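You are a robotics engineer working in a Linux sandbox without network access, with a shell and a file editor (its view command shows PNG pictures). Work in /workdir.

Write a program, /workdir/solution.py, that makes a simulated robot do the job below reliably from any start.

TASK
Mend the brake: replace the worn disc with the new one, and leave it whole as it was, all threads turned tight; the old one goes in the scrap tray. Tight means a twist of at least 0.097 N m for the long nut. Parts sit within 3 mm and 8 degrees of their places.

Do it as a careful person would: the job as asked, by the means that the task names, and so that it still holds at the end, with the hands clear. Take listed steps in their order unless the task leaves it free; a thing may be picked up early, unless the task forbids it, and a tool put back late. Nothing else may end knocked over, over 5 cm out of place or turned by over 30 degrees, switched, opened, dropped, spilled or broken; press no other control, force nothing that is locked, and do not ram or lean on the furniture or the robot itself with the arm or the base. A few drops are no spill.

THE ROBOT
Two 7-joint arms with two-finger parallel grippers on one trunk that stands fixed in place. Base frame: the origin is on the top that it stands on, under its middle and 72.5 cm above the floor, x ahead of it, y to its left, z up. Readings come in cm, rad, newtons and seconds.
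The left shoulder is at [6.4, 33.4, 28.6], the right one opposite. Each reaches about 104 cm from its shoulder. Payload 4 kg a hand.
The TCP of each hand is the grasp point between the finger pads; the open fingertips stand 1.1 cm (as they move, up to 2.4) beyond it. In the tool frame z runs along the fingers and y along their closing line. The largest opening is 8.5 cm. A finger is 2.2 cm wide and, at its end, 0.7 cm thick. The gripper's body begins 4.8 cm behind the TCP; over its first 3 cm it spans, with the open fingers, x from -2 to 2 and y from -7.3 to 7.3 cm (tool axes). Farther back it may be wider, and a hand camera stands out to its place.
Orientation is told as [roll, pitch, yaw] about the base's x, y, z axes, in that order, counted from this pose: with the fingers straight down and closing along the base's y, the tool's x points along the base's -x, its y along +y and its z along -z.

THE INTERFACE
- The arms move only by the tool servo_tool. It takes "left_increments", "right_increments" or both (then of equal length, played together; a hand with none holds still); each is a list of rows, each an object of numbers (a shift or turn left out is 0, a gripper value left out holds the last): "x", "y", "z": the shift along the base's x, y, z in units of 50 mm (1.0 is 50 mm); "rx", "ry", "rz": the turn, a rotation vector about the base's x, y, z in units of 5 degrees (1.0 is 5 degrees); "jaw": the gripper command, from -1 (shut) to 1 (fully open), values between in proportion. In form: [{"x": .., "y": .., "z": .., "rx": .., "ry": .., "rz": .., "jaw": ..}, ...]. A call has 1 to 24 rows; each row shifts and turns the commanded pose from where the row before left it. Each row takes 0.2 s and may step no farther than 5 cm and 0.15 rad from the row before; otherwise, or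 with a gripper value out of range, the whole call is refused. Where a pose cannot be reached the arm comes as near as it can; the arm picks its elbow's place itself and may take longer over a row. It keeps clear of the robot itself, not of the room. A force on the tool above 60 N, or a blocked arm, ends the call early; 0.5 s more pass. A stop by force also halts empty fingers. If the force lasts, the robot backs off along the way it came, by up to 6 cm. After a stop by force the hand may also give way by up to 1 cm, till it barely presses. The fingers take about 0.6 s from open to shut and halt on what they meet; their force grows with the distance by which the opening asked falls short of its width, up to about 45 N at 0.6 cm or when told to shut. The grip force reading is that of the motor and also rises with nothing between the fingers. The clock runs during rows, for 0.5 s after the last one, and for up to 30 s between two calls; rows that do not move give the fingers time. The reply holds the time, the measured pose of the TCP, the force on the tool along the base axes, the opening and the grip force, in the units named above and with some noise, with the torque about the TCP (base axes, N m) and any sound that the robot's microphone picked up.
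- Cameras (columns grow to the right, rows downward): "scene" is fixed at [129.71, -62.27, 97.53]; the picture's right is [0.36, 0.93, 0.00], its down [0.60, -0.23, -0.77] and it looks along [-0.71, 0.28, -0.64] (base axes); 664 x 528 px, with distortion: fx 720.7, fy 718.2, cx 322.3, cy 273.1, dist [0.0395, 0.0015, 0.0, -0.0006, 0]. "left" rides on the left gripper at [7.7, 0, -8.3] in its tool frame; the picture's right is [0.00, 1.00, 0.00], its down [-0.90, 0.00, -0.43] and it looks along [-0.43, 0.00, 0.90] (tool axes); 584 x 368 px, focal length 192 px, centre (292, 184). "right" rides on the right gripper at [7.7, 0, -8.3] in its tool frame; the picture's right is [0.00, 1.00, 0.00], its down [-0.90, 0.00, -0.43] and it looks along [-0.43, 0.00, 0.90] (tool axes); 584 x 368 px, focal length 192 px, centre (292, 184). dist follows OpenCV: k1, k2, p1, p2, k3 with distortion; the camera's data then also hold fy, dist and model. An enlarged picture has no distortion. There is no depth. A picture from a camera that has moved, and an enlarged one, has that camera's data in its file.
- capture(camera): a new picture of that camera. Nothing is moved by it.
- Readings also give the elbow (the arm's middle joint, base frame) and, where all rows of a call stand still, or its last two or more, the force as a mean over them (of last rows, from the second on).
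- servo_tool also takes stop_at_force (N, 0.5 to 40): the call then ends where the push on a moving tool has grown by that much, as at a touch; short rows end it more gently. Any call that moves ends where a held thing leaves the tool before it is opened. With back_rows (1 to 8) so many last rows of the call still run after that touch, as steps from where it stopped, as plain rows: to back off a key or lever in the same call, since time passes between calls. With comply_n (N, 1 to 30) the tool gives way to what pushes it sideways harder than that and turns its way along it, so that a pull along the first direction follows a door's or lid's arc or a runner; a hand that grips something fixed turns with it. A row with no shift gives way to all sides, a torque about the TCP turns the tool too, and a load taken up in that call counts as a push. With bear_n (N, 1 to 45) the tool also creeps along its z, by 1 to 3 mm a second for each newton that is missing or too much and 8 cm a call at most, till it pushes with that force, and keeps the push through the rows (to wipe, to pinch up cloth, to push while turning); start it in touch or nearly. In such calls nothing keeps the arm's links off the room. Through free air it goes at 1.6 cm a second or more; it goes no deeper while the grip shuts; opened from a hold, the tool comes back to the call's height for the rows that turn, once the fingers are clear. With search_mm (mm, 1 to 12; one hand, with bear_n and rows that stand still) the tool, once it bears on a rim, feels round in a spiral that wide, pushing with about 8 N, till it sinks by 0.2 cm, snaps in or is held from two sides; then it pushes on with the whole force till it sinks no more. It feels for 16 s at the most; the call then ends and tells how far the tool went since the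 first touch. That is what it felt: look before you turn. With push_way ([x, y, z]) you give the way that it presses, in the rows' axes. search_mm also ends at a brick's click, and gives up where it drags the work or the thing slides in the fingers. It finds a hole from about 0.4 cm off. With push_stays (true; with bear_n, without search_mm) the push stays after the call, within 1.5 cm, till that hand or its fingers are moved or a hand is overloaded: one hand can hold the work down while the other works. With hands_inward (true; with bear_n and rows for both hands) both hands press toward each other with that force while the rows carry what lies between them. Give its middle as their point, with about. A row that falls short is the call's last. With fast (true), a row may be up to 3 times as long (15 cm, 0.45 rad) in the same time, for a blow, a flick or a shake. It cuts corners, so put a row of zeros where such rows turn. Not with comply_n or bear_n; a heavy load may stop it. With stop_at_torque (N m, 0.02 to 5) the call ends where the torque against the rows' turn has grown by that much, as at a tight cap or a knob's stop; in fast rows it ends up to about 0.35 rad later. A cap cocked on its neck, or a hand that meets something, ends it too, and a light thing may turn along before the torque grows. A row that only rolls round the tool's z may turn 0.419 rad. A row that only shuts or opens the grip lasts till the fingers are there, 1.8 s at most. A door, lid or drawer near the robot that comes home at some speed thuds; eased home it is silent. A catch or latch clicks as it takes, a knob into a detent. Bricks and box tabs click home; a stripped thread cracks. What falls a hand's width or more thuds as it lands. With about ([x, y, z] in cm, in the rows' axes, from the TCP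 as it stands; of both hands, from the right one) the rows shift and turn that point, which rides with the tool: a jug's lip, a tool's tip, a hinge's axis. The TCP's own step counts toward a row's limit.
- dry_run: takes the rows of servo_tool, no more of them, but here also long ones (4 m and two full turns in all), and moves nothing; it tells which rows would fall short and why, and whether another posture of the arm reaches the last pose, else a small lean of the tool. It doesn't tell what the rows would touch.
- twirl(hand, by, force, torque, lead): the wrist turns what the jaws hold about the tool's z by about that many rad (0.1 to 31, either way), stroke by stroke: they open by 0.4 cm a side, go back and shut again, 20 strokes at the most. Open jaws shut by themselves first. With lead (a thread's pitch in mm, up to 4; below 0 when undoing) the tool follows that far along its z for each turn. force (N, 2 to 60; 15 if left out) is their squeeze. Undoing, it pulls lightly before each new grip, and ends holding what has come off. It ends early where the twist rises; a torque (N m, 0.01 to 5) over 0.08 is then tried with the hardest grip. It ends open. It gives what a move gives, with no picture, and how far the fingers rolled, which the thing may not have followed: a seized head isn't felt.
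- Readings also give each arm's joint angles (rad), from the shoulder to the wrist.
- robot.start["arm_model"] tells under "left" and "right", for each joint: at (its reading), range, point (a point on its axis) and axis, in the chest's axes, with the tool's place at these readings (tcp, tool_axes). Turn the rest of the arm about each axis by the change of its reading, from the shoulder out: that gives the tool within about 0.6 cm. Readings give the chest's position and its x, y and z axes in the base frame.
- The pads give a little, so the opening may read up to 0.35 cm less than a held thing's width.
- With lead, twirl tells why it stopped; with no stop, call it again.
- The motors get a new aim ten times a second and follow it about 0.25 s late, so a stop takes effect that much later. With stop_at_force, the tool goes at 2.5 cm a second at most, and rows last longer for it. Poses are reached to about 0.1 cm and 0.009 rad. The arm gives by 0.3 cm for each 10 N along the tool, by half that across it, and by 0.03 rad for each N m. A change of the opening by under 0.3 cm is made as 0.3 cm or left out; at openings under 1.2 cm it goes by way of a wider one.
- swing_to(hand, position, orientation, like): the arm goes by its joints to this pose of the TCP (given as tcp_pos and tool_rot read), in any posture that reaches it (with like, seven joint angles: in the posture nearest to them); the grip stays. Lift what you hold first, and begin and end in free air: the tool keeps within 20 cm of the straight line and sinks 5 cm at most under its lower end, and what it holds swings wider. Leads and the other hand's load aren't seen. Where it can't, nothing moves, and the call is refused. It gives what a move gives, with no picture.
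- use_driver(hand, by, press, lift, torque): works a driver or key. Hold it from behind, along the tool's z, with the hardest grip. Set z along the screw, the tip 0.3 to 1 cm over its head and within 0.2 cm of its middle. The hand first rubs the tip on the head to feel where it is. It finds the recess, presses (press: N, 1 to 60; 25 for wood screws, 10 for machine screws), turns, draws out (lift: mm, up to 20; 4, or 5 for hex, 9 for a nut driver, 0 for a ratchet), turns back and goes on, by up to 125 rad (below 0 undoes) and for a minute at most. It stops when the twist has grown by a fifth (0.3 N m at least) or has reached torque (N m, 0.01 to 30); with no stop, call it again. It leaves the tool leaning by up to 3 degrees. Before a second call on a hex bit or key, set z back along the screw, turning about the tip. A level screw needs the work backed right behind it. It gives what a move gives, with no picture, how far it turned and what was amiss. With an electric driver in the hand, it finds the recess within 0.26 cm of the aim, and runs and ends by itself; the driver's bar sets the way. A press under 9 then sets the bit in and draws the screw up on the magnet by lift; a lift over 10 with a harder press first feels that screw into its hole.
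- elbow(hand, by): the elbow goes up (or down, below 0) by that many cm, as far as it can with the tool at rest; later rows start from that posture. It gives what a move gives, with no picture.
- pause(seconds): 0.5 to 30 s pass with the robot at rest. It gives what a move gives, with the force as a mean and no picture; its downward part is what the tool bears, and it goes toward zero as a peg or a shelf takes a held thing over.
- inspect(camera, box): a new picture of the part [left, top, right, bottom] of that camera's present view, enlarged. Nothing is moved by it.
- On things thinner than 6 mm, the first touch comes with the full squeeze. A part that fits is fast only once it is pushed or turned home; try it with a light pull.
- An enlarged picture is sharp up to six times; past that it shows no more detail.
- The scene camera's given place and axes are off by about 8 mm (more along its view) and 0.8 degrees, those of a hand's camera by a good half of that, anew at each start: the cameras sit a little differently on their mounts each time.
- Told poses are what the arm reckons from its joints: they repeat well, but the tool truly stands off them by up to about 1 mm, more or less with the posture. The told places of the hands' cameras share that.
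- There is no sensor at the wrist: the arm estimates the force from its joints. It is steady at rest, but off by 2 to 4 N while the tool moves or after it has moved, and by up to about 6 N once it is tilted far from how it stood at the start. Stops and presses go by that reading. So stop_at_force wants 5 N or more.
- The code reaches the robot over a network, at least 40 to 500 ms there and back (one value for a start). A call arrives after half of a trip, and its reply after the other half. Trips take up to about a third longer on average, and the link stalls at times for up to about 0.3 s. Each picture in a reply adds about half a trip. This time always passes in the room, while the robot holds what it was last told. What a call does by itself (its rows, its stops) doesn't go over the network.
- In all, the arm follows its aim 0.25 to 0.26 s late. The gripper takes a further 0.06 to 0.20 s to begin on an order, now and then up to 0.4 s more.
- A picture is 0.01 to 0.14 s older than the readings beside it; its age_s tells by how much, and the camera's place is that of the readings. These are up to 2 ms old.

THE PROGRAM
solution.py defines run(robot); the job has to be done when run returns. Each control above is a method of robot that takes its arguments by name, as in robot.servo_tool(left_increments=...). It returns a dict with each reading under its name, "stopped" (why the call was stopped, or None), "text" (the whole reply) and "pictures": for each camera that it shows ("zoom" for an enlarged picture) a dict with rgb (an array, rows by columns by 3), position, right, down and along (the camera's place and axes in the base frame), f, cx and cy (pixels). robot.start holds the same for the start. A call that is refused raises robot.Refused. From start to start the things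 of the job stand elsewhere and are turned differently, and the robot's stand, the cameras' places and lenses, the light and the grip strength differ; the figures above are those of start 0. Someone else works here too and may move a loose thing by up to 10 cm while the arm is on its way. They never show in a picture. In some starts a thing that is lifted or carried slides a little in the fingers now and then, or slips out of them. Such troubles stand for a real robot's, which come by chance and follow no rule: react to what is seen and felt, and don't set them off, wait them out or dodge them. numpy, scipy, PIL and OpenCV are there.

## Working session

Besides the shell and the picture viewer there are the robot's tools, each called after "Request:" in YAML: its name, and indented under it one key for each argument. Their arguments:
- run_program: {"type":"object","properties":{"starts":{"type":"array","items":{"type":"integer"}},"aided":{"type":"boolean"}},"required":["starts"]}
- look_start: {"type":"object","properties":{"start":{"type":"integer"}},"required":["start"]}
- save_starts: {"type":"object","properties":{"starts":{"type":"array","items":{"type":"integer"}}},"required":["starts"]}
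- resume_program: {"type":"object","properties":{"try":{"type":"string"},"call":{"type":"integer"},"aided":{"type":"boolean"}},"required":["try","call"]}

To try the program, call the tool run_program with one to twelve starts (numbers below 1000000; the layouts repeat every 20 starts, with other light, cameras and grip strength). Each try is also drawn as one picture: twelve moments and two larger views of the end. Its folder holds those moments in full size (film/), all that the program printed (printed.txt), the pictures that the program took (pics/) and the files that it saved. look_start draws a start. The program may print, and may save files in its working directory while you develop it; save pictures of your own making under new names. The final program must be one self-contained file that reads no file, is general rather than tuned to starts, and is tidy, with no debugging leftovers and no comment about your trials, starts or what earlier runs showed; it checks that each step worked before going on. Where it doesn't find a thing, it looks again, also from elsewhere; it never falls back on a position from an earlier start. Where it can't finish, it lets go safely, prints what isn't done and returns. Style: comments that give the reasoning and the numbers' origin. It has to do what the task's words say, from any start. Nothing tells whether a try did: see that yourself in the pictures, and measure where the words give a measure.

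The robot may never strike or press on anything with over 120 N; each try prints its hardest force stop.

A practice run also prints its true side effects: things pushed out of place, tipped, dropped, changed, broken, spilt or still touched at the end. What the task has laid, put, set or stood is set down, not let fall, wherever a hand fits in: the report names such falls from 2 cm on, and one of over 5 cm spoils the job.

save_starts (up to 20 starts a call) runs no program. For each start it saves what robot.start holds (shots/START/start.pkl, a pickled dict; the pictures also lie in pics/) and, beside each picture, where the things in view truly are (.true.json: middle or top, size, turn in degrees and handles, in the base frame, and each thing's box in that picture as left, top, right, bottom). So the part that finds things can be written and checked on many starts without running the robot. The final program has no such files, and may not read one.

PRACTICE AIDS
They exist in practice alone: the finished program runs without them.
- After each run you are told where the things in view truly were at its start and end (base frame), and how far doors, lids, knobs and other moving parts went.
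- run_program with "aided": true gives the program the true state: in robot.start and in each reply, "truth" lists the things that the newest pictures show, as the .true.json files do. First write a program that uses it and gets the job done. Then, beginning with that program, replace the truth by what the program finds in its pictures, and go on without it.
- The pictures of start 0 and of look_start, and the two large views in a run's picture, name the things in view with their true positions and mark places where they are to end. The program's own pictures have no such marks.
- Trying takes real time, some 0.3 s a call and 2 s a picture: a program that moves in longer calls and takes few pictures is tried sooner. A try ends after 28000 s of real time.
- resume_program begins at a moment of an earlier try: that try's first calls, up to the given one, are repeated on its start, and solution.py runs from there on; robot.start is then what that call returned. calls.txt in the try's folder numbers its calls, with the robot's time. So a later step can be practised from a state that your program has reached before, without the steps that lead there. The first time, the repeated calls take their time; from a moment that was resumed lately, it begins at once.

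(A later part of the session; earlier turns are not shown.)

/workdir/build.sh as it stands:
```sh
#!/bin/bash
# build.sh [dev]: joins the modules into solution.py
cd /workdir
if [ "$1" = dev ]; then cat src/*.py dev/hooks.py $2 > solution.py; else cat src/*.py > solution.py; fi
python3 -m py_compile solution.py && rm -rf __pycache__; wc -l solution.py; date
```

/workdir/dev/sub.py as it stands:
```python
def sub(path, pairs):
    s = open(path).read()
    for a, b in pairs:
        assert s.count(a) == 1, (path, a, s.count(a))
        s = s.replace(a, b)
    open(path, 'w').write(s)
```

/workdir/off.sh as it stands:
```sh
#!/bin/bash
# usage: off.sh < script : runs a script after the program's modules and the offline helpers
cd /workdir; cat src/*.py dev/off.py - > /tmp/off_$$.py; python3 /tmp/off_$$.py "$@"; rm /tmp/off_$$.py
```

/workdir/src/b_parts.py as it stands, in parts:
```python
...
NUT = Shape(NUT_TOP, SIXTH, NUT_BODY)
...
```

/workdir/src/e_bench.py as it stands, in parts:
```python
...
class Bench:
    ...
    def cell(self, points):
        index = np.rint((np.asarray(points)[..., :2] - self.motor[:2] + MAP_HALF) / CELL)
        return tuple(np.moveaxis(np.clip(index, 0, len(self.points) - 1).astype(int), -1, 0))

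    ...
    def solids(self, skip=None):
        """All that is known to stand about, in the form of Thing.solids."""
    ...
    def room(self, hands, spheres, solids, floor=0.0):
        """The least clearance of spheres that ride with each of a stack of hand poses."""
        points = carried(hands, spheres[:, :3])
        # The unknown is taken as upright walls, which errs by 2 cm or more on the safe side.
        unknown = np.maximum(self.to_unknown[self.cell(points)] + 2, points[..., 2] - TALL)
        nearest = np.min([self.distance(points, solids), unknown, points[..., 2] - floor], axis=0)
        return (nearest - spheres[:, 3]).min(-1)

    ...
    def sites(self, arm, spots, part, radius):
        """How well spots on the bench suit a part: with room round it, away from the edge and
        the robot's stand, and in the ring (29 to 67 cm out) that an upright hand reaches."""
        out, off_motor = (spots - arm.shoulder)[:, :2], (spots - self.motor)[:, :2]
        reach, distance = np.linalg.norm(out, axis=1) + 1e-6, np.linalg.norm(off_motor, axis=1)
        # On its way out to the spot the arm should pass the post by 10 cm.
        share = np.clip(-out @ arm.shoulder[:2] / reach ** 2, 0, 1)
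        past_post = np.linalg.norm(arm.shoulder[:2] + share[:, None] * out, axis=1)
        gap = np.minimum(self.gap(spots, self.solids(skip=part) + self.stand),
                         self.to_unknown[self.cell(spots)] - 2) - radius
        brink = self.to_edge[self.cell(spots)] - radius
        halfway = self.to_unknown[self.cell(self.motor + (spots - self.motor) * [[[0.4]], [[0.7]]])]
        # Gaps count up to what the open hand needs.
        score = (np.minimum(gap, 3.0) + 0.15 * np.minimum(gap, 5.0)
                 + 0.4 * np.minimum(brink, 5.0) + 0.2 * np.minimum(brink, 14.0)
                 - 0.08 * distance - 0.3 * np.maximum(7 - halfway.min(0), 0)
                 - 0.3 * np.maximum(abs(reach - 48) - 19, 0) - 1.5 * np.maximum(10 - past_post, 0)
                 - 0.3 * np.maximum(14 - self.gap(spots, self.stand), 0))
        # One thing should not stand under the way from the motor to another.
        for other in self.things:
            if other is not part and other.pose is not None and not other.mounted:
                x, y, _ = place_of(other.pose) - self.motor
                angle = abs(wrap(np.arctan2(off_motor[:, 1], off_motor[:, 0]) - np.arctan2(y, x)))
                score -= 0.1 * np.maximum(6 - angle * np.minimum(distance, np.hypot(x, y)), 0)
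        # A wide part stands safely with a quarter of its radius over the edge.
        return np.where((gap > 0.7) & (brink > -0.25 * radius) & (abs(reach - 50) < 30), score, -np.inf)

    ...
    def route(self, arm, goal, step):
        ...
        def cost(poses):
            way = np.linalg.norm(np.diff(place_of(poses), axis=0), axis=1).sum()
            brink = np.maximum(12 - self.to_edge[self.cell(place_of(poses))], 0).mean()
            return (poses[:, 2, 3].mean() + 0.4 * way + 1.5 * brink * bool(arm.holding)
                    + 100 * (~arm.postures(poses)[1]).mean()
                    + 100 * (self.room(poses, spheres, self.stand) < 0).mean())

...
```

```bash
cd /workdir && sed -n 331,650p src/f_job.py; cat dev/hooks.py
```

```text
    def bring(self, target, above):
        """Carry the held part to some way above a pose, and see how it lies in the fingers.
        It stays clear of the things around until then, since it may have slid."""
        arm, bench = self.arm, self.bench
        hand = shifted(target, UP * above) @ np.linalg.inv(arm.grasp)
        z, = bench.safe_heights(hand[None], load_spheres(arm), bench.solids(skip=arm.holding))
        self.travel(at_height(hand, z))
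        self.check_grasp()

    def set_down(self, target):
        """Stand the held part at a pose and let go of it. Tells if it came to rest there."""
        arm = self.arm
        self.bring(target, 3.0)
        hand = target @ np.linalg.inv(arm.grasp)
        above = at_height(hand, max(arm.z - 0.5, hand[2, 3] + 3.0))
        arm.go(above)
        if arm.lower(shifted(hand, UP * -2.5), step=0.4):
            early = arm.z - hand[2, 3]
            if early < 0.55:
                arm.release().pose = target
                self.let_go()
                return True
            # Either something lies under it or it has sagged unseen; another place will tell.
            arm.grasp = np.linalg.inv(arm.pose) @ shifted(arm.pose @ arm.grasp, UP * -min(early, 1.5))
        arm.rise(above[2, 3], step=1.0)
        return False

    def park(self):
        """Set the held part down on the bare bench: nearer to upright if the hold allows."""
        arm, part, tried = self.arm, self.arm.holding, []
        for attempt in range(4):
            targets = (self.bench.best_goal(arm, self.bench.places(arm, part, lean, tried))
                       for lean in arm.lie.aims)
            target = next((target for target in targets if target is not None), None)
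            if target is None:
                break
            if self.set_down(target):
                return self.sight(part) or self.hunt(part)
            tried.append(place_of(target))
        raise Impasse(f"there is no free place on the bench for the {part.name}")

    def drag(self, part):
        """Draw a part that can't be gripped into the open, with the shut fingertips on top of it."""
        arm, best = self.arm, self.bench.best_drag(self.arm, part)
        if best is None:
            part.lose()                 # its pose may be wrong: it is to be looked at anew
            self.bench.refused.clear()
            raise Trouble(f"the {part.name} lies where the hand can't take it")
        arm.grip, (hand, way) = TOUCHING, best
        if self.approach(part, np.linalg.inv(part.pose) @ hand) is not None:
            if arm.lower(shifted(arm.aim, UP * -1.0)):
                arm.press([step_row(np.eye(4), pose(way / 10))] * 10, bear_n=TOUCH)
            arm.rise(arm.z + 1.0, step=0.5)
            self.let_go()
            self.hunt(part)

    def shift(self, part):
        """Move a part to a good place on the bench, righting it by one step if that can be done."""
        if any(self.pick(part, self.bench.places(self.arm, part, lean)) for lean in part.lie.aims):
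            self.lift()
            self.park()
        else:
            self.drag(part)

    def take(self, part, goals):
        """Pick up a part with a hold that serves at a goal; if there is none as it lies,
        right it and move it to an easier place first."""
        if part.pose is None:
            self.hunt(part)
        for attempt in range(10):
            if self.pick(part, goals):
                return self.lift()
            self.shift(part)
        raise Impasse(f"the {part.name} can't be brought to its place")

    def withdraw(self):
        """Bring the hand high over the motor, and the arm back into its easy posture."""
        arm, motor = self.arm, self.bench.motor
        goal = pose(motor + UP * HIGH, arm.easy_yaw(motor))
        try:
            self.travel(goal)
        except Trouble:
            arm.rise(HIGH)
        if arm.z > TALL + 5 and abs(arm.postures(goal)[0] - arm.read("joint angles")).max() > 1.0:
            arm.swing(goal)

    def free_hand(self):
        """Let go of a part that is in its place; lay down any other."""
        part = self.arm.holding
        if part and part.mounted:
            self.let_go()
        elif part:
            self.lift()
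            self.park()


# ---------------------------------------------------------------- the job

THREAD_PITCH = 1.25     # mm
THREAD_TURN = 37.5      # rad from where a nut's thread takes to where it is tight
TORQUE = 0.2            # N m; twice the 0.097 asked for


class Job(Handler):
    def steps(self):
        """Each step goes by the present state of things, so it can be begun again."""
        return ([("find the motor", self.survey)]
                + [(f"take off the {part.name}", partial(self.take_off, part))
                   for part in (self.hood, *self.nuts, self.magnet)]
                + [("put the worn disc in the scrap tray", self.scrap)]
                + [(f"fit the {part.name}", partial(self.put_on, part))
                   for part in (self.new, self.magnet, *self.nuts, self.hood)])

    def persist(self, step, attempts=12):
        """Do a step; after any trouble, put things in order and begin it again."""
        for attempt in range(1, attempts + 1):
            try:
                if attempt > 1:
                    self.recover()
                return step()
            except Trouble as trouble:
                if isinstance(trouble, Impasse) or attempt == attempts:
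                    raise
                print(f"Trying again: {trouble}.")

    def recover(self):
        """Empty the hand, find what is lost, and clear away what lies on other things."""
        if self.bench is None:
            return
        self.free_hand()
        self.withdraw()
        for part in [part for part in self.parts if part.pose is None and part.lost_at is not None]:
            with suppress(Impasse):     # it may come to light before it is needed
                self.hunt(part)
                # What has fallen may have struck others.
                for other in self.others(part):
                    if not other.mounted and flat(place_of(other.pose - part.pose)) < other.shape.radius + 12:
                        self.hunt(other)
        for part in self.parts:
            if not (part.pose is None or part.mounted or part.on_bench
                    or part is self.worn and self.scrapped()):
                self.shift(part)

    def finish(self):
        """Leave with the hand empty and clear of the work."""
        arm = self.arm
        if self.bench is None:
            return
        with suppress(Trouble):
            self.free_hand()
        with suppress(Trouble):
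            # With no proper place for it, a part is lowered onto whatever is below.
            if arm.holding and arm.lower(at_height(arm.aim, 2.0), step=0.5):
                self.let_go()
        with suppress(Trouble):
            self.withdraw()

    # Taking apart

    def take_off(self, part):
        if part.seat is None:
            self.find_clamp()
        if not part.mounted:
            return
        # A nut is first turned where it is.
        goals = (Goals(part.pose, lean=part.seat_lean) if part.shape is NUT
                 else self.bench.places(self.arm, part, 0.0))
        if not self.pick(part, goals):
            raise Impasse(f"the {part.name} is out of reach")
        if part.shape is NUT:
            self.unscrew(part)
        self.lift()
        self.park()

    def twirl(self, nut, **arguments):
        """One call's worth of strokes. Gives why it stopped and how far the fingers rolled."""
        arm = self.arm
        arm.holding = None              # the fingers open between strokes
        reply = arm.call("twirl", hand=arm.side, **arguments)
        arm.aim = arm.pose
        nut.pose = arm.pose @ arm.grasp
        if abs(arm.read("opening") - arm.grip.width) < 0.3:
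            arm.holding = nut
        rolled = re.search(r"fingers rolled: *(-?[\d.]+)", reply["text"])
        return reply["stopped"] or "", abs(float(rolled.group(1))) if rolled else 0.0

    def unscrew(self, nut):
        # The thread is six turns long, and a call makes two or three.
        for attempt in range(6):
            why, _ = self.twirl(nut, by=-31, lead=-THREAD_PITCH)
            if "come off" in why and self.arm.holding:
                return
            if "come off" in why or "left the tool" in why:
                break
        self.let_go()
        raise Trouble(f"the {nut.name} did not come off into the fingers")

    def scrapped(self):
        """Whether the worn disc lies flat on the tray's floor."""
        if self.worn.pose is None or self.tray.pose is None:
            return False
        x, y, z = carried(np.linalg.inv(self.tray.pose), DISC.middle(self.worn.pose))
        return abs(x) < TRAY_HALVES[0] - 3 and abs(y) < TRAY_HALVES[1] - 3 and z < 2.3

    def tray_places(self):
        """Goals on the tray's floor, 1.7 cm or more from its walls. Either side may be up."""
        poses = np.array([pose((x, y, TRAY_FLOOR), yaw) @ DISC.resting(lean)
                          for x, y in ((0, 0), (2.2, 0), (-2.2, 0), (0, 1.2), (0, -1.2))
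                          for yaw in ALL_ROUND for lean in (0.0, np.pi)])
        return Goals(self.tray.pose @ poses, -0.1 * np.linalg.norm(poses[:, :2, 3], axis=1), free=True)

    def scrap(self):
        arm, worn, tray = self.arm, self.worn, self.tray
        if worn.seat is None:
            self.uncover(worn, DISC, DISC_SEAT)
        if tray.pose is None:
            self.hunt(tray)
        if not self.scrapped():
            self.take(worn, self.tray_places())
        while arm.holding:
            target, before = self.bench.best_goal(arm, self.tray_places()), tray.pose
            if target is None:
                raise Trouble("the tray is out of reach with this hold")
            self.bring(target, 8.0)
            if not self.sight(tray, 2.0):
                self.hunt(tray)
            if apart(before, tray.pose)[0] < 1.0:
                if not self.set_down(tray.pose @ np.linalg.inv(before) @ target):
                    raise Trouble("the worn disc doesn't reach the tray's floor")
                if not self.sight(worn):
                    self.hunt(worn)
        if not self.scrapped():
            raise Trouble("the worn disc is not in the tray")
        self.new.seat = worn.seat

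    # Putting together

    def put_on(self, part):
        arm = self.arm
        self.take_off(part)             # an earlier attempt may have left it on badly
        # Hexagons go on any of six ways; hood and magnet go back just as they were.
        ways = 6 if part.shape.period == SIXTH else 1
        seats = Goals([turned(part.seat, k * SIXTH) for k in range(ways)], lean=part.seat_lean)
        self.take(part, seats)
        target = self.bench.best_goal(arm, seats)
        if target is not None:
            self.bring(target, STUD_TOP + 2.6 - target[2, 3])
            target = self.bench.best_goal(arm, seats)
        if target is None:
            raise Trouble(f"the {part.name} has slid too far in the fingers")
        self.seat(part, target)
        part.mounted = True
        if part.shape is NUT:
            self.tighten(part)
        self.let_go()
        part.pose = target
        if not self.sight(part, 0.3):
            part.lose()
            raise Trouble(f"the {part.name} is not in its place")

    def seat(self, part, target):
        """Lower the held part into its place; a nut as far as its thread lets it."""
        arm = self.arm
        # A nut's thread takes 0.75 cm up, and it stands 1.45 cm up on the stud's tip. The
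        # other parts stand 2 cm or more too high if they miss.
        rest, slack = (0.75, 0.35) if part.shape is NUT else (0.0, 0.4)
        hand = shifted(target, UP * rest) @ np.linalg.inv(arm.grasp)

        def home():
            return arm.z - hand[2, 3] < slack

        arm.go(at_height(target, STUD_TOP + 0.8) @ np.linalg.inv(arm.grasp), exact=True)
        arm.lower(shifted(hand, UP * -0.5), step=0.3)
        if not home():
            arm.press([{}, {}], bear_n=10, search_mm=4)
        if not home() and part is not self.hood:
            # A hexagon or three holes may also miss by their turn: rock it by 8 degrees.
            arm.press([{"rz": 0.4}] * 4 + [{"rz": -0.4}] * 8 + [{"rz": 0.4}] * 4, bear_n=8)
        if part is self.hood:
            # Its snap fit takes up to 30 N, and is heard.
            for attempt in range(3):
                arm.press([{}] * 12, bear_n=35)
                if "snap" in arm.reply["text"]:
                    break
            else:
                raise Trouble("the hood does not snap on")
        if not home():
            raise Trouble(f"the {part.name} does not go home")

    def tighten(self, nut):
        """Turn a nut down until the twist reaches TORQUE. An early stop means a cocked nut."""
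        total = 0.0
        while total < 1.6 * THREAD_TURN:
            why, rolled = self.twirl(nut, by=31, lead=THREAD_PITCH, torque=TORQUE)
            total += max(rolled, 1.0)
            if "torque asked" in why and total > 0.8 * THREAD_TURN:
                return
            if why:
                break
        self.let_go()
        raise Trouble(f"the {nut.name} does not turn tight")


def run(robot):
    job = Job(robot)
    steps = job.steps()
    for index, (_, step) in enumerate(steps):
        try:
            job.persist(step)
        except Trouble as trouble:
            print(f"Stopped: {trouble}. Not done: " + "; ".join(name for name, _ in steps[index:]))
            break
    job.finish()


# ======== development hooks
import warnings; warnings.filterwarnings('ignore', 'Gimbal')
import pickle as _pk, time as _time, sys as _sys
np.set_printoptions(precision=3, suppress=True, linewidth=200)
LOG = []
_logf = open('log.txt', 'w')
def say(*a):
    print(*a, file=_logf, flush=True)
_truth = {}
def _note_truth(reply):
    """Tell how the things in view moved."""
    out = []
    for t in reply.get('truth') or []:
        if 'centre' in t and t['name'] != 'leaflet':
            out.append((t['name'].split()[-1] if t['name'] != 'new disc' else 'new', tuple(t['centre']), t['yaw'], t['tilt']))
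    new = [o for o in out if o not in _truth]
    for o in out: _truth[o] = 1
    return new
_look = Arm.look
def _logged_look(self, point=None, half=None):
    v = _look(self, point, half)
    p = dict(v.picture); p['rgb'] = cv2.imencode('.png', v.rgb)[1].tobytes()
    LOG.append(dict(picture=p, mount=self.mount.copy(), hand=v.hand, opening=v.opening, side=self.side,
                    holding=self.holding and self.holding.name, grasp=None if self.grasp is None else self.grasp.copy(),
                    truth=_last.get('truth'), where=_sys._getframe(1).f_code.co_name, time=self.reply['time'], point=point))
    say('   look', len(LOG) - 1, LOG[-1]['where'], _note_truth(_last) or '')
    return v
Arm.look = _logged_look
_last = {}
_count = [0]
class _Spy:
    def __init__(self, robot): self._r = robot
    def __getattr__(self, name):
        f = getattr(self._r, name)
        if name in ('start', 'Refused') or not callable(f): return f
        def call(**kw):
            _count[0] += 1
            try: r = f(**kw)
            except Exception as e:
                say('  REFUSED', name, str(e)[:300]); raise
            _last.clear(); _last.update(r)
            if name not in ('capture', 'inspect', 'dry_run'):
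                side = kw.get('hand') or ('left' if 'left_increments' in kw else 'right')
                if name == 'pause': side = _JOB[0].arm.side if _JOB else 'right'
                g = lambda k: r[f'{side}_{k}']
                rows = kw.get(f'{side}_increments', [])
                opts = {k: v for k, v in kw.items() if 'increments' not in k and k not in ('hand', 'position', 'orientation', 'like')}
                extra = [l[:150] for l in r['text'].split('\n') if not l.startswith(('left_', 'right_', 'chest', 'time', 'stopped')) and 'joints allow' not in l and l != r['stopped']]
                fr = _sys._getframe(1); names = []
                while fr and len(names) < 6:
                    if fr.f_code.co_name not in ('call', 'play', 'trace', '<lambda>', 'run', '<module>', 'wrapped') and fr.f_code.co_filename.endswith('solution.py'): names.append(fr.f_code.co_name)
                    fr = fr.f_back
                say(f"  #{_count[0]} {r['time']:.0f}s {'<'.join(names[:3])} n{len(rows)} {opts or ''} p{g('tcp_pos')} r{g('tool_rot')} F{g('ft_force')} o{g('opening')} q{np.round(g('joint angles'), 1).tolist()}".replace(', ', ','), (r['stopped'] or '')[:120], extra or '')
            return r
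        return call
def _fmt(x):
    if isinstance(x, Thing): return x.name
    if isinstance(x, np.ndarray) and x.shape == (4, 4):
        return f"{np.round(place_of(x), 2).tolist()}@{np.degrees(Rotation.from_matrix(x[:3, :3]).as_euler('xyz'))[::-1].round(1).tolist()}".replace(', ', ',')
    if isinstance(x, (tuple, list)): return '(' + ','.join(_fmt(y) for y in x[:4]) + ')'
    if isinstance(x, (float, np.floating)): return f'{x:.2f}'
    if isinstance(x, (bool, np.bool_, str, int)) or x is None: return str(x)
    return '.'
def _watch(cls, name, after=None):
    f = getattr(cls, name)
    def wrapped(self, *a, **k):
        t = _time.process_time()
        try: r = f(self, *a, **k)
        except Trouble as e:
            say(' TROUBLE in', name, e); raise
        say(f' {name}({",".join(_fmt(x) for x in a[:2] if isinstance(x, (Thing, str)))}) -> {_fmt(r)}', after(self, *a) if after else '')
        return r
    setattr(cls, name, wrapped)
_locate = locate
def locate(view, shape, guess, *a, **k):
    r = _locate(view, shape, guess, *a, **k)
    if _sys._getframe(1).f_code.co_name not in ('spot', 'attempt'): say('     locate', _fmt(r))
    return r
def _tell(name):
    f = globals()[name]
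    def g(*a, **k):
        r = f(*a, **k); say('     ' + name, _fmt(r)); return r
    globals()[name] = g
_tell('spot')
_cred = Job.credible
def _credible(self, view, part, where, score):
    r = _cred(self, view, part, where, score)
    if score > 0.5: say('     locate_ credible', _fmt(where), f'{score:.2f}', r)
    return r
Job.credible = _credible
_JOB = []
_init = Job.__init__
def _job_init(self, robot):
    _init(self, robot); _JOB.append(self)
Job.__init__ = _job_init
for _n in ('visit', 'pick', 'set_down', 'take_off', 'scrap', 'put_on', 'shift', 'drag', 'recover', 'park', 'withdraw'): _watch(Job, _n)
_watch(Job, 'hunt', lambda s, p: _fmt(p.pose))
_watch(Job, 'identify', lambda s, p, pt: f'{pt.round(1)} {_fmt(p.pose)} mounted {getattr(p, "mounted", 0)}')
_watch(Job, 'take_bearings', lambda s, p, v: _fmt(p.pose))
_cg = Job.check_grasp
def _check(self):
    before = self.arm.grasp.copy(); log = []
    global fit
    real = fit
    def spy(*a, **k):
        r = real(*a, **k); log.append(r); return r
    fit = spy
    try: _cg(self)
    finally: fit = real
    best = max(log, key=lambda r: r[1])
    say(' check_grasp', self.arm.holding.name, f'{log[0][1]:.2f}/{best[1]:.2f}', 'fit', _fmt(np.linalg.inv(self.arm.pose) @ best[0]), 'was', _fmt(before),
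        'CHANGED ' + _fmt(self.arm.grasp) if apart(before, self.arm.grasp)[0] > 1e-6 else '')
Job.check_grasp = _check
for _n in ('best_hold', 'best_goal', 'best_drag'): _watch(Bench, _n)

# state dumps for resuming: plain data only
def _dump(job, tag):
    if job.bench is None: return
    arm, b = job.arm, job.bench
    state = dict(call=_count[0], side=arm.side, mount=arm.mount, grasp=arm.grasp, aim=arm.aim,
                 holding=arm.holding and arm.holding.name, step=_step[0],
                 lie=next(((p.name, p.lies.index(arm.lie), arm.lie.grips.index(arm.grip)) for p in job.parts if arm.lie in p.lies and arm.grip in arm.lie.grips), None),
                 things={t.name: {k: v for k, v in vars(t).items() if k in ('pose', 'seat', 'mounted', 'lost_at', 'handled')} for t in job.things},
                 bench={k: (v.astype(np.float16) if k.startswith('to_') else v) for k, v in vars(b).items() if k not in ('things', 'points')},
                 start={k: v for k, v in job.robot.start.items() if k in ('arm_model', 'chest position')},
                 size=arm.picture_size, focal=arm.focal)
    _pk.dump(state, open(f'state_{_count[0]}.pkl', 'wb')); say('STATE', tag, _count[0])
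_step = [0]
_rec = Job.recover
def _recover(self):
    _dump(self, 'recover'); return _rec(self)
Job.recover = _recover
_fin = Job.finish
def _finish(self):
    _dump(self, 'finish'); return _fin(self)
Job.finish = _finish
_persist = Job.persist
def _logged_persist(self, step, **k):
    say('STEP', _step[0], self.steps()[_step[0]][0])
    if _step[0] in (6, 7, 9, 12): _dump(self, 'step')
    r = _persist(self, step, **k); _step[0] += 1; return r
Job.persist = _logged_persist
def _restore(robot, path):
    s = _pk.load(open(path, 'rb'))
    class R:
        def __getattr__(self, n): return getattr(robot, n)
    r = R(); r.start = dict(robot.pause(seconds=0.5)); _count[0] = s['call'] + 1
    r.start.update(s['start']); pic = dict(rgb=np.zeros(s['size'][::-1] + (3,), np.uint8), f=s['focal'])
    r.start['pictures'] = dict(left=pic, right=pic)
    job = Job(r); arm = job.arm = job.arms[s['side'] == 'right']; job.spare = job.arms[s['side'] != 'right']
    arm.mount, arm.grasp, arm.aim = s['mount'], s['grasp'], s['aim']
    named = {t.name: t for t in job.things}
    for n, v in s['things'].items(): vars(named[n]).update(v)
    arm.holding = named.get(s['holding']); arm.lie = s['lie'] and named[s['lie'][0]].lies[s['lie'][1]]; arm.grip = arm.lie and arm.lie.grips[(s['lie'] + (0,))[2]]
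    b = job.bench = Bench.__new__(Bench); vars(b).update(s['bench']); b.things = job.things
    b.stand = [(p, x, y, 6.5 if r == 8 else r, t) for p, x, y, r, t in b.stand]
    b.to_unknown, b.to_edge = b.to_unknown.astype(float), b.to_edge.astype(float)
    xs, ys = np.meshgrid(*[np.arange(-MAP_HALF, MAP_HALF, CELL)] * 2, indexing="ij")
    b.points = b.motor + np.dstack([xs, ys, 0 * xs]); _step[0] = s['step']
    return job

# practice only: let a carried part fall now and then
CHAOS = dict(p=0.0, most=0, only=None)
_rng = np.random.default_rng()
_travel = Job.travel
def _chaos_travel(self, goal, opening=None):
    arm = self.arm
    names = [f.function for f in __import__('inspect').stack()[:8]]
    if (arm.holding and CHAOS['most'] > 0 and 'bring' in names and _rng.random() < CHAOS['p']
            and (not CHAOS['only'] or any(w in arm.holding.name for w in CHAOS['only']))):
        poses = self.bench.route(arm, goal, 2.5)
        if len(poses) > 3:
            CHAOS['most'] -= 1
            poses = poses[:_rng.integers(2, len(poses)) + 1]
            rows = [step_row(a, b) for a, b in zip([arm.aim] + poses, poses)]
            rows[-2].update(jaw_row(arm.grip.width + 1.2))
            say('CHAOS', arm.holding.name, _fmt(poses[-1] @ arm.grasp))
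            arm.aim = poses[-1]; arm.play(rows + [jaw_row(0)] + [{}] * 4)
    return _travel(self, goal, opening)
Job.travel = _chaos_travel
_run = run
def _finally():
    _pk.dump(LOG, open('log.pkl', 'wb')); say('cpu', _time.process_time())
def run(robot):
    try: _run(_Spy(robot))
    finally: _finally()
```

```bash
cd /workdir && cat dev/plan20.py && PYTHONDONTWRITEBYTECODE=1 PYTHONPATH=dev python3 - <<'E'
from sub import sub
sub('src/e_bench.py', [
("""        gap = np.minimum(self.gap(spots, self.solids(skip=part) + self.stand),
                         self.to_unknown[self.cell(spots)] - 2) - radius
""", """        to_stand = self.gap(spots, self.stand) - 1.5
        gap = np.min([self.gap(spots, self.solids(skip=part)), to_stand,
                      self.to_unknown[self.cell(spots)] - 2], axis=0) - radius
"""),
("""        # Gaps count up to what the open hand needs.
""", """        # Gaps count up to what the open hand needs. A nut that falls may roll some 10 cm.
"""),
("""                 + 0.4 * np.minimum(brink, 5.0) + 0.2 * np.minimum(brink, 14.0)
""", """                 + 0.4 * np.minimum(brink, 11.0 if part.shape is NUT else 5.0) + 0.2 * np.minimum(brink, 14.0)
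"""),
("0.3 * np.maximum(14 - self.gap(spots, self.stand), 0))", "0.3 * np.maximum(14 - to_stand, 0))"),
("(self.room(poses, spheres, self.stand) < 0).mean())", "(self.room(poses, spheres, self.stand) < 1.5).mean())"),
])
E
./build.sh dev && time ./off.sh < dev/plan20.py
```

```text
ims=[]
for s in range(20):
    t=time.process_time()
    job, over, T = scene(s); b=job.bench; arm=job.arm
    out=[]; extra=[]
    plate_yaw=yaw_of(b.plate)
    job.magnet.mount(pose(b.motor+UP*MAGNET_SEAT, plate_yaw)); b.studs=list(carried(job.magnet.pose, STUDS))
    for n,st in zip(job.nuts,b.studs): n.mount(at_height(pose(st,plate_yaw),NUT_SEAT))
    for part in (job.hood,*job.nuts,job.magnet):
        goals = Goals(part.pose, lean=part.seat_lean) if part.shape is NUT else b.places(arm, part, 0.0)
        hold=b.best_hold(arm,part,goals)
        if hold is None: out.append(part.name+' NOHOLD'); continue
        _,arm.grip,hold=hold
        arm.holding,arm.lie,arm.grasp=part,part.lie,np.linalg.inv(hold); part.mounted=False
        target=b.best_goal(arm,b.places(arm,part,0.0))
        if target is None: out.append(part.name+' NOPLACE'); continue
        arm.aim=at_height(part.pose,16.2)@hold; arm.reply=dict(arm.reply); arm.reply[arm.side+'_opening']=arm.grip.width
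        arm.reply[arm.side+'_joint angles']=arm.postures(arm.aim)[0]
        R=np.array(b.route(arm,shifted(target,UP*5)@hold,2.5)); zs=(R@arm.grasp)[:,2,3]
        extra+=[(p,0.3) for p in place_of(R@arm.grasp)*[1,1,0]]
        out.append(f"z{zs.max():.0f}{'' if arm.postures(R)[1].all() else '!!'}")
        part.pose=target; arm.holding=None
        extra.append((place_of(target),part.shape.radius))
        out.append(f"{place_of(target)[:2].round().astype(int).tolist()} p{np.degrees(lean_of(hold)):.0f}")
    job.worn.mount(pose(b.motor+UP*DISC_SEAT)); h=b.best_hold(arm,job.worn,job.tray_places())
    out.append('| scrap '+('NO' if h is None else f'{np.degrees(lean_of(h[2])):.0f}')); job.worn.pose=None; job.new.seat=job.worn.seat
    ims.append(map_image(job,over,extra))
    for part in (job.new,job.magnet,*job.nuts,job.hood):
        ways=6 if part.shape.period==SIXTH else 1
        h=b.best_hold(arm,part,Goals([turned(part.seat,k*SIXTH) for k in range(ways)],lean=part.seat_lean))
        out.append('NO' if h is None else f'{np.degrees(lean_of(h[2])):.0f}'); part.pose=part.seat
    print(s, b.motor[:2], ' '.join(out), f'{time.process_time()-t:.1f}s',flush=True)
sheet([ims[k] for k in (0,2,6,7,8,11,15,17)],4)
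2212 solution.py
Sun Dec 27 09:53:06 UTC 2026
0 [ 35. -18.] z19 [67, -4] p0 z17 [49, -8] p0 z17 [50, -23] p0 z17 [52, -13] p0 z18 [50, -32] p0 | scrap 0 30 0 0 0 0 0 3.1s
1 [ 55. -18.] z19 [38, -7] p0 z17 [70, -13] p0 z17 [70, -22] p0 z17 [72, -18] p0 z18 [23, -4] p0 | scrap 20 0 0 0 0 0 0 3.4s
2 [ 45. -18.] z19 [63, -6] p0 z17 [49, -4] p0 z17 [60, -20] p0 z17 [58, -25] p0 z18 [27, -22] p10 | scrap 0 0 10 0 0 0 0 3.1s
3 [ 45. -18.] z19 [61, 3] p0 z17 [33, -5] p0 z17 [31, -12] p0 z17 [62, -25] p0 z18 [22, -9] p0 | scrap 0 20 0 0 0 0 0 2.8s
4 [ 45. -18.] z19 [62, -5] p0 z17 [60, -23] p0 z17 [49, -4] p0 z17 [64, -20] p0 z18 [28, -14] p0 | scrap 5 25 0 0 0 0 0 2.9s
5 [ 55. -18.] z19 [37, -15] p0 z17 [55, -4] p0 z17 [61, -5] p0 z17 [70, -23] p0 z18 [30, -1] p0 | scrap 25 15 0 0 0 0 0 3.1s
6 [ 35. -18.] z19 [52, -8] p0 z17 [51, -26] p0 z17 [64, -10] p0 z17 [47, -27] p0 z18 [65, -1] p0 | scrap 0 30 0 0 0 0 0 3.0s
7 [ 35. -18.] z19 [52, -17] p0 z18 [60, -8] p0 z17 [65, -15] p0 z17 [64, -10] p0 z18 [65, 0] p0 | scrap 0 10 0 0 0 0 0 3.2s
8 [ 45. -18.] z19 [28, -15] p0 z17 [61, -26] p0 z17 [57, -27] p0 z17 [59, -20] p0 z18 [72, -33] p0 | scrap 0 25 0 0 0 0 0 3.0s
9 [ 55. -18.] z19 [37, -10] p0 z17 [55, -4] p0 z17 [47, -2] p0 z17 [68, -8] p0 z18 [63, 0] p0 | scrap 15 10 0 0 0 0 0 3.1s
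10 [ 55. -18.] z19 [37, -25] p0 z17 [63, -5] p0 z18 [68, -10] p0 z17 [72, -24] p0 z18 [70, 2] p5 | scrap 15 0 5 0 0 0 0 3.0s
11 [ 13. -15.] z19 [28, -2] p0 z18 [25, -23] p0 z17 [22, -27] p0 z17 [28, -19] p0 z18 [18, -46] p25 | scrap 10 0 20 0 0 0 0 2.9s
12 [ 45. -18.] z19 [63, -27] p0 z17 [59, -9] p0 z17 [32, -6] p0 z17 [58, -4] p0 z18 [27, -14] p0 | scrap 5 20 0 0 0 0 0 3.1s
13 [ 55. -18.] z19 [37, -16] p0 z17 [47, -4] p0 z17 [41, -5] p0 z17 [68, -8] p0 z18 [31, -2] p0 | scrap 5 10 0 0 0 0 0 3.2s
14 [ 45. -18.] z19 [64, -6] p0 z17 [69, -15] p0 z17 [31, -14] p0 z17 [33, -24] p0 z18 [63, 9] p5 | scrap 0 25 5 0 0 0 0 3.4s
15 [ 18. -15.] z19 [25, 1] p0 z18 [29, -28] p0 z17 [30, -21] p0 z17 [24, -28] p0 z18 [33, 24] p0 | scrap 15 10 0 0 0 0 0 3.1s
16 [ 55. -18.] z19 [30, -14] p0 z17 [68, -10] p0 z18 [66, -5] p0 z17 [70, -6] p0 z18 [19, -3] p0 | scrap 5 0 0 0 0 0 0 3.1s
17 [18.  5.] z19 [14, -13] p10 z17 [30, -3] p0 z17 [30, 12] p0 z17 [33, 3] p0 z18 [30, -24] p5 | scrap 0 5 5 0 0 0 10 2.7s
18 [ 55. -18.] z19 [72, -27] p0 z17 [69, -11] p0 z17 [38, -12] p0 z17 [40, -26] p0 z18 [23, -15] p10 | scrap 15 0 10 0 0 0 0 3.1s
19 [ 45. -18.] z19 [63, -26] p0 z17 [61, -2] p0 z18 [53, -5] p0 z17 [65, -3] p0 z18 [61, -11] p0 | scrap 10 15 0 0 0 0 0 3.1s
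real	1m2.977s
user	0m59.575s
sys	0m3.143s
```

View /workdir/pics/a.png

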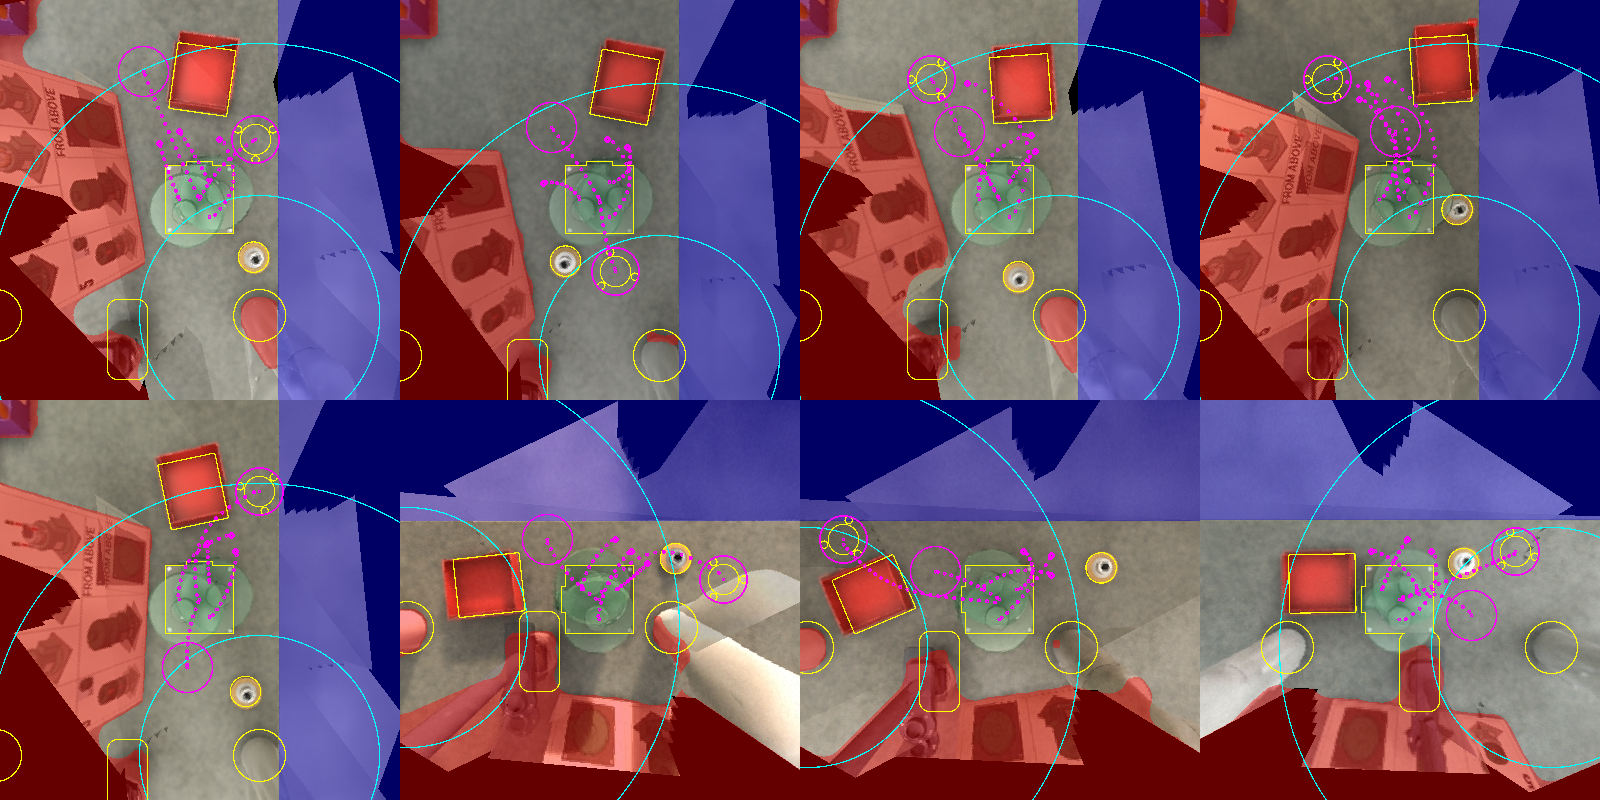

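```bash
cd /workdir && grep -h "set_down\|best_goal" runs/024_start91/log.txt | head -30; cat dev/off.py; ls runs | tail -30
```

```text
 best_goal() -> [27.03,-1.91,0.0]@[-0.2,0.0,0.0] 
  #24 55s go<set_down<park n1  p[27.08,-2.01,16.38] r[0.002,0.003,2.094] F[0.5,-1.0,-1.9] o3.75 q[1.1,0.4,0.1,1.9,-0.1,0.9,0.1]  
  #25 60s lower<set_down<park n22 {'stop_at_force': 6.0} p[27.06,-1.94,9.46] r[0.004,0.003,2.094] F[-0.8,0.4,-1.7] o3.75 q[1.1,0.5,0.1,1.9,-0.1,0.7,0.1] stopped in row 21 (left hand): the force on the tool changed by as much as was asked; the commanded pose now lies on the 
  #26 62s lower<set_down<park n5 {'stop_at_force': 6.0} p[27.07,-1.97,9.46] r[0.004,0.003,2.094] F[-0.7,0.4,-1.9] o3.75 q[1.1,0.5,0.1,1.9,-0.1,0.7,0.1] stopped in row 3 (left hand): the force on the tool changed by as much as was asked; the commanded pose now lies on the  
  #27 63s jaw<let_go<set_down n1  p[27.08,-1.98,9.48] r[0.002,0.003,2.094] F[-0.8,0.1,0.0] o5.4 q[1.1,0.5,0.1,1.9,-0.1,0.7,0.1]  
  #28 65s go<let_go<set_down n6  p[27.06,-1.98,14.5] r[0.002,0.003,2.094] F[-0.6,-0.6,-0.8] o5.4 q[1.1,0.4,0.1,1.9,-0.1,0.8,0.1]  
 set_down() -> True 
 best_goal() -> [26.03,-20.91,0.0]@[59.9,0.0,0.0] 
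  #45 275s go<set_down<park n1  p[26.08,-20.91,7.13] r[0.0,0.002,2.103] F[-1.4,-0.1,0.1] o1.32 q[1.2,0.9,-0.1,1.3,0.1,1.0,-0.3]  
  #46 278s lower<set_down<park n14 {'stop_at_force': 6.0} p[26.05,-20.94,3.28] r[0.0,0.002,2.103] F[-0.4,-0.3,1.3] o1.32 q[1.2,0.9,-0.1,1.3,0.1,0.9,-0.2] stopped in row 13 (left hand): the force on the tool changed by as much as was asked; the commanded pose now lies on the 
  #47 280s lower<set_down<park n5 {'stop_at_force': 6.0} p[26.05,-20.93,3.28] r[0.0,0.0,2.096] F[-0.2,-0.3,1.4] o1.32 q[1.2,0.9,-0.1,1.3,0.1,0.9,-0.2] stopped in row 4 (left hand): the force on the tool changed by as much as was asked; the commanded pose now lies on the  
  #48 281s jaw<let_go<set_down n1  p[26.1,-20.87,3.29] r[0.005,0.003,2.094] F[-0.2,-0.4,0.8] o2.45 q[1.2,0.9,-0.1,1.4,0.1,0.9,-0.2]  
  #49 283s go<let_go<set_down n6  p[26.07,-20.88,8.32] r[0.005,0.005,2.094] F[1.3,0.2,0.7] o2.45 q[1.2,0.8,-0.1,1.3,0.1,1.0,-0.2]  
 set_down() -> True 
 best_goal() -> [25.03,-25.91,0.0]@[-0.2,0.0,0.0] 
  #61 505s _chaos_travel<bring<set_down n18  p[15.02,-20.68,21.6] r[-0.002,0.003,-2.789] F[-1.3,0.5,0.3] o0.0 q[1.4,0.6,0.0,1.3,-0.0,1.2,-1.7]  ['heard: thud']
 TROUBLE in set_down the long nut 2 slipped out of the fingers
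 best_goal() -> [25.03,-25.91,0.0]@[-120.2,0.0,0.0] 
  #84 751s go<set_down<park n1  p[25.02,-25.92,6.83] r[0.002,0.0,2.092] F[-0.3,0.7,0.0] o1.27 q[1.1,1.0,-0.3,1.1,0.2,1.1,-0.3]  
  #85 754s lower<set_down<park n14 {'stop_at_force': 6.0} p[25.04,-25.98,3.23] r[0.002,0.0,2.092] F[-2.4,0.5,1.6] o1.27 q[1.1,1.0,-0.2,1.1,0.2,1.0,-0.4] stopped in row 13 (left hand): the force on the tool changed by as much as was asked; the commanded pose now lies on the 
  #86 756s lower<set_down<park n5 {'stop_at_force': 6.0} p[25.02,-25.95,3.23] r[0.002,0.0,2.092] F[-2.8,0.6,1.4] o1.27 q[1.1,1.0,-0.2,1.1,0.2,1.0,-0.4] stopped in row 4 (left hand): the force on the tool changed by as much as was asked; the commanded pose now lies on the  
  #87 757s jaw<let_go<set_down n1  p[25.02,-25.95,3.22] r[0.002,0.0,2.092] F[-2.8,0.4,1.0] o2.45 q[1.1,1.0,-0.2,1.1,0.2,1.0,-0.4]  
  #88 759s go<let_go<set_down n6  p[25.0,-25.92,8.26] r[0.004,0.002,2.092] F[-0.9,1.1,-0.2] o2.45 q[1.1,1.0,-0.3,1.1,0.2,1.1,-0.3]  
 set_down() -> True 
 best_goal() -> [22.03,-44.91,0.0]@[-44.9,0.0,0.0] 
  #99 779s go<set_down<park n1  p[21.99,-44.61,9.42] r[0.003,0.353,1.574] F[0.5,0.0,-7.4] o3.95 q[1.2,1.2,-0.4,0.7,0.3,1.0,0.1]  
  #100 782s lower<set_down<park n15 {'stop_at_force': 6.0} p[22.01,-44.58,5.27] r[0.002,0.353,1.573] F[-0.5,1.0,-4.8] o3.95 q[1.2,1.2,-0.4,0.7,0.3,0.9,0.1] stopped in row 15 (left hand): the force on the tool changed by as much as was asked; the commanded pose now lies on the 
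  #101 784s lower<set_down<park n5 {'stop_at_force': 6.0} p[22.03,-44.61,5.27] r[0.003,0.353,1.574] F[0.0,0.1,-4.7] o3.95 q[1.2,1.2,-0.4,0.7,0.3,0.9,0.1] stopped in row 4 (left hand): the force on the tool changed by as much as was asked; the commanded pose now lies on the  
  #102 785s jaw<let_go<set_down n1  p[22.04,-44.63,5.31] r[0.003,0.353,1.574] F[-0.6,0.5,-0.5] o5.6 q[1.2,1.2,-0.4,0.7,0.3,0.9,0.1]  
  #103 787s go<let_go<set_down n6  p[22.01,-42.87,9.94] r[0.003,0.353,1.573] F[0.1,0.1,0.0] o5.6 q[1.2,1.1,-0.4,0.8,0.3,0.9,0.1]  
# offline helpers (exec'd after the modules)
import pickle, glob, json, time, sys
from PIL import Image, ImageDraw
np.set_printoptions(precision=3, suppress=True, linewidth=200)
def load(run, mount=True):
    L = pickle.load(open(glob.glob(f'runs/{run}*')[0] + '/log.pkl', 'rb'))
    for e in L:
        p = e['picture']; p['rgb'] = cv2.imdecode(np.frombuffer(p['rgb'], np.uint8), 1)
        e['view'] = View(p, e['mount'] if mount else None, e['hand'], e['opening'])
    return L
def draw(view, items, text='', k=1):
    im = Image.fromarray(view.rgb).resize((view.rgb.shape[1]*k, view.rgb.shape[0]*k)); d = ImageDraw.Draw(im)
    for shape, where in items:
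        px, n, ok = view.outline(shape, where)
        for (u, v), o in zip((px+0.5)*k-0.5, ok):
            d.ellipse([u-1, v-1, u+1, v+1], fill=(255, 0, 255) if o else (0, 120, 255))
    d.text((3, 3), text, fill=(255, 255, 0)); return im
def sheet(ims, cols, out='pics/a.png', sc=1):
    ims = [i if isinstance(i, Image.Image) else Image.fromarray(i) for i in ims]
    if sc != 1: ims = [i.resize((int(i.width*sc), int(i.height*sc)), Image.LANCZOS) for i in ims]
    w = max(i.width for i in ims); h = max(i.height for i in ims)
    W = Image.new('RGB', (w*cols, h*((len(ims)+cols-1)//cols)))
    for k, i in enumerate(ims): W.paste(i, ((k % cols)*w, (k//cols)*h))
    W.save(out)
def truth(e, name):
    for t in e['truth'] or []:
        if t['name'] == name and 'centre' in t: return t
def stage1(s):
    L = load(f'01[34]_start{s}/'[:-1] + '/'[:0]) if False else None
    d = [g for g in glob.glob('runs/01[34]_start*') if g.endswith(f'_start{s}')][0]
    L = pickle.load(open(d + '/log.pkl', 'rb')); m = L[-1]['mount']
    for e in L:
        p = e['picture']; p['rgb'] = cv2.imdecode(np.frombuffer(p['rgb'], np.uint8), 1)
        e['view'] = View(p, m, e['hand'], e['opening'])
    T = {}
    for c in ('scene', 'left', 'right'):
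        for t in json.load(open(f'shots/{s}/pics/000_{c}.true.json'))['things']: T.setdefault(t['name'], t)
    h = T['brake hood']
    return L, pose([*h['centre'][:2], 0], np.radians(h['yaw'])), T
def true_pose(t, z=0):
    return pose([*t.get('centre', t.get('top'))[:2], z], np.radians(t['yaw']))
class FakeRobot:
    def __init__(self, s): self.start = pickle.load(open(f'shots/{s}/start.pkl', 'rb'))
def scene(s):
    """A Job as it stands after the survey, rebuilt from the first stage's logs."""
    L, hood, T = stage1(s)
    job = Job(FakeRobot(s)); place = place_of(hood)
    job.arm = arm = sorted(job.arms, key=lambda arm: abs(flat(place - arm.shoulder) - 42))[0]
    over = [e['view'] for e in L if e['point'] is None][:2]
    job.hood.mount(pose(place + UP * HOOD_SEAT))
    job.new.pose = true_pose(T['new disc']); job.tray.pose = true_pose(T['scrap tray'])
    job.bench = Bench(hood, over, job.things, [a.shoulder for a in job.arms])
    return job, over, T
def map_image(job, over, extra=(), k=1):
    b = job.bench
    img = np.zeros(b.points.shape, np.float32); n = np.zeros(b.points.shape[:2] + (1,), np.float32)
    for v in over:
        px = v.project(b.points); ok = (v.framed(px) & ~v.behind_fingers(b.points))[..., None]
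        img += v.sample(v.rgb, px) * ok; n += ok
    img = img / np.maximum(n, 1)
    img[b.to_unknown == 0] = img[b.to_unknown == 0] * 0.6 + [100, 0, 0]
    img[b.to_edge == 0] = img[b.to_edge == 0] * 0.6 + [0, 0, 100]
    reach = np.linalg.norm((b.points - job.arm.shoulder)[..., :2], axis=2)
    for r in (30, 68): img[abs(reach - r) < 0.15] = (0, 255, 255)
    img[abs(b.distance(b.points - UP * 50, b.solids() + b.stand)) < 0.15] = (255, 255, 0)
    for p, r in extra: img[abs(np.linalg.norm((b.points - p)[..., :2], axis=2) - r) < 0.2] = (255, 0, 255)
    return img.clip(0, 255).astype(np.uint8)[::-1, ::-1][40:-40, 40:-40]
def restore(run, call=None):
    """A Job from a dumped state (the last one by default)."""
    d = glob.glob(f'runs/{run}')[0]
    files = sorted(glob.glob(d + '/state_*.pkl'), key=lambda f: int(f.split('_')[-1][:-4]))
    s = pickle.load(open(f'{d}/state_{call}.pkl' if call else files[-1], 'rb'))
    r = FakeRobot(int(d.split('start')[-1]) % 20); r.start.update(s['start'])
    job = Job(r); arm = job.arm = job.arms[s['side'] == 'right']; job.spare = job.arms[s['side'] != 'right']
    arm.mount, arm.grasp, arm.aim = s['mount'], s['grasp'], s['aim']
    named = {t.name: t for t in job.things}
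    for n, v in s['things'].items(): vars(named[n]).update(v)
    b = job.bench = Bench.__new__(Bench); vars(b).update(s['bench']); b.things = job.things
    b.stand = [(p, x, y, 6.5 if r == 8 else r, t) for p, x, y, r, t in b.stand]
    b.to_unknown, b.to_edge = b.to_unknown.astype(float), b.to_edge.astype(float)
    xs, ys = np.meshgrid(*[np.arange(-MAP_HALF, MAP_HALF, CELL)] * 2, indexing="ij")
    b.points = b.motor + np.dstack([xs, ys, 0 * xs])
    return job
def deg(p, a): return pose(p, *np.radians(a))
021_start52
021_start54
021_start55
021_start56
021_start57
022_start61
022_start62
022_start63
022_start64
022_start65
022_start66
022_start67
022_start68
022_start69
022_start70
022_start71
022_start72
023_start0
024_start80
024_start81
024_start82
024_start83
024_start85
024_start87
024_start89
024_start91
024_start92
024_start94
024_start95
024_start97
```

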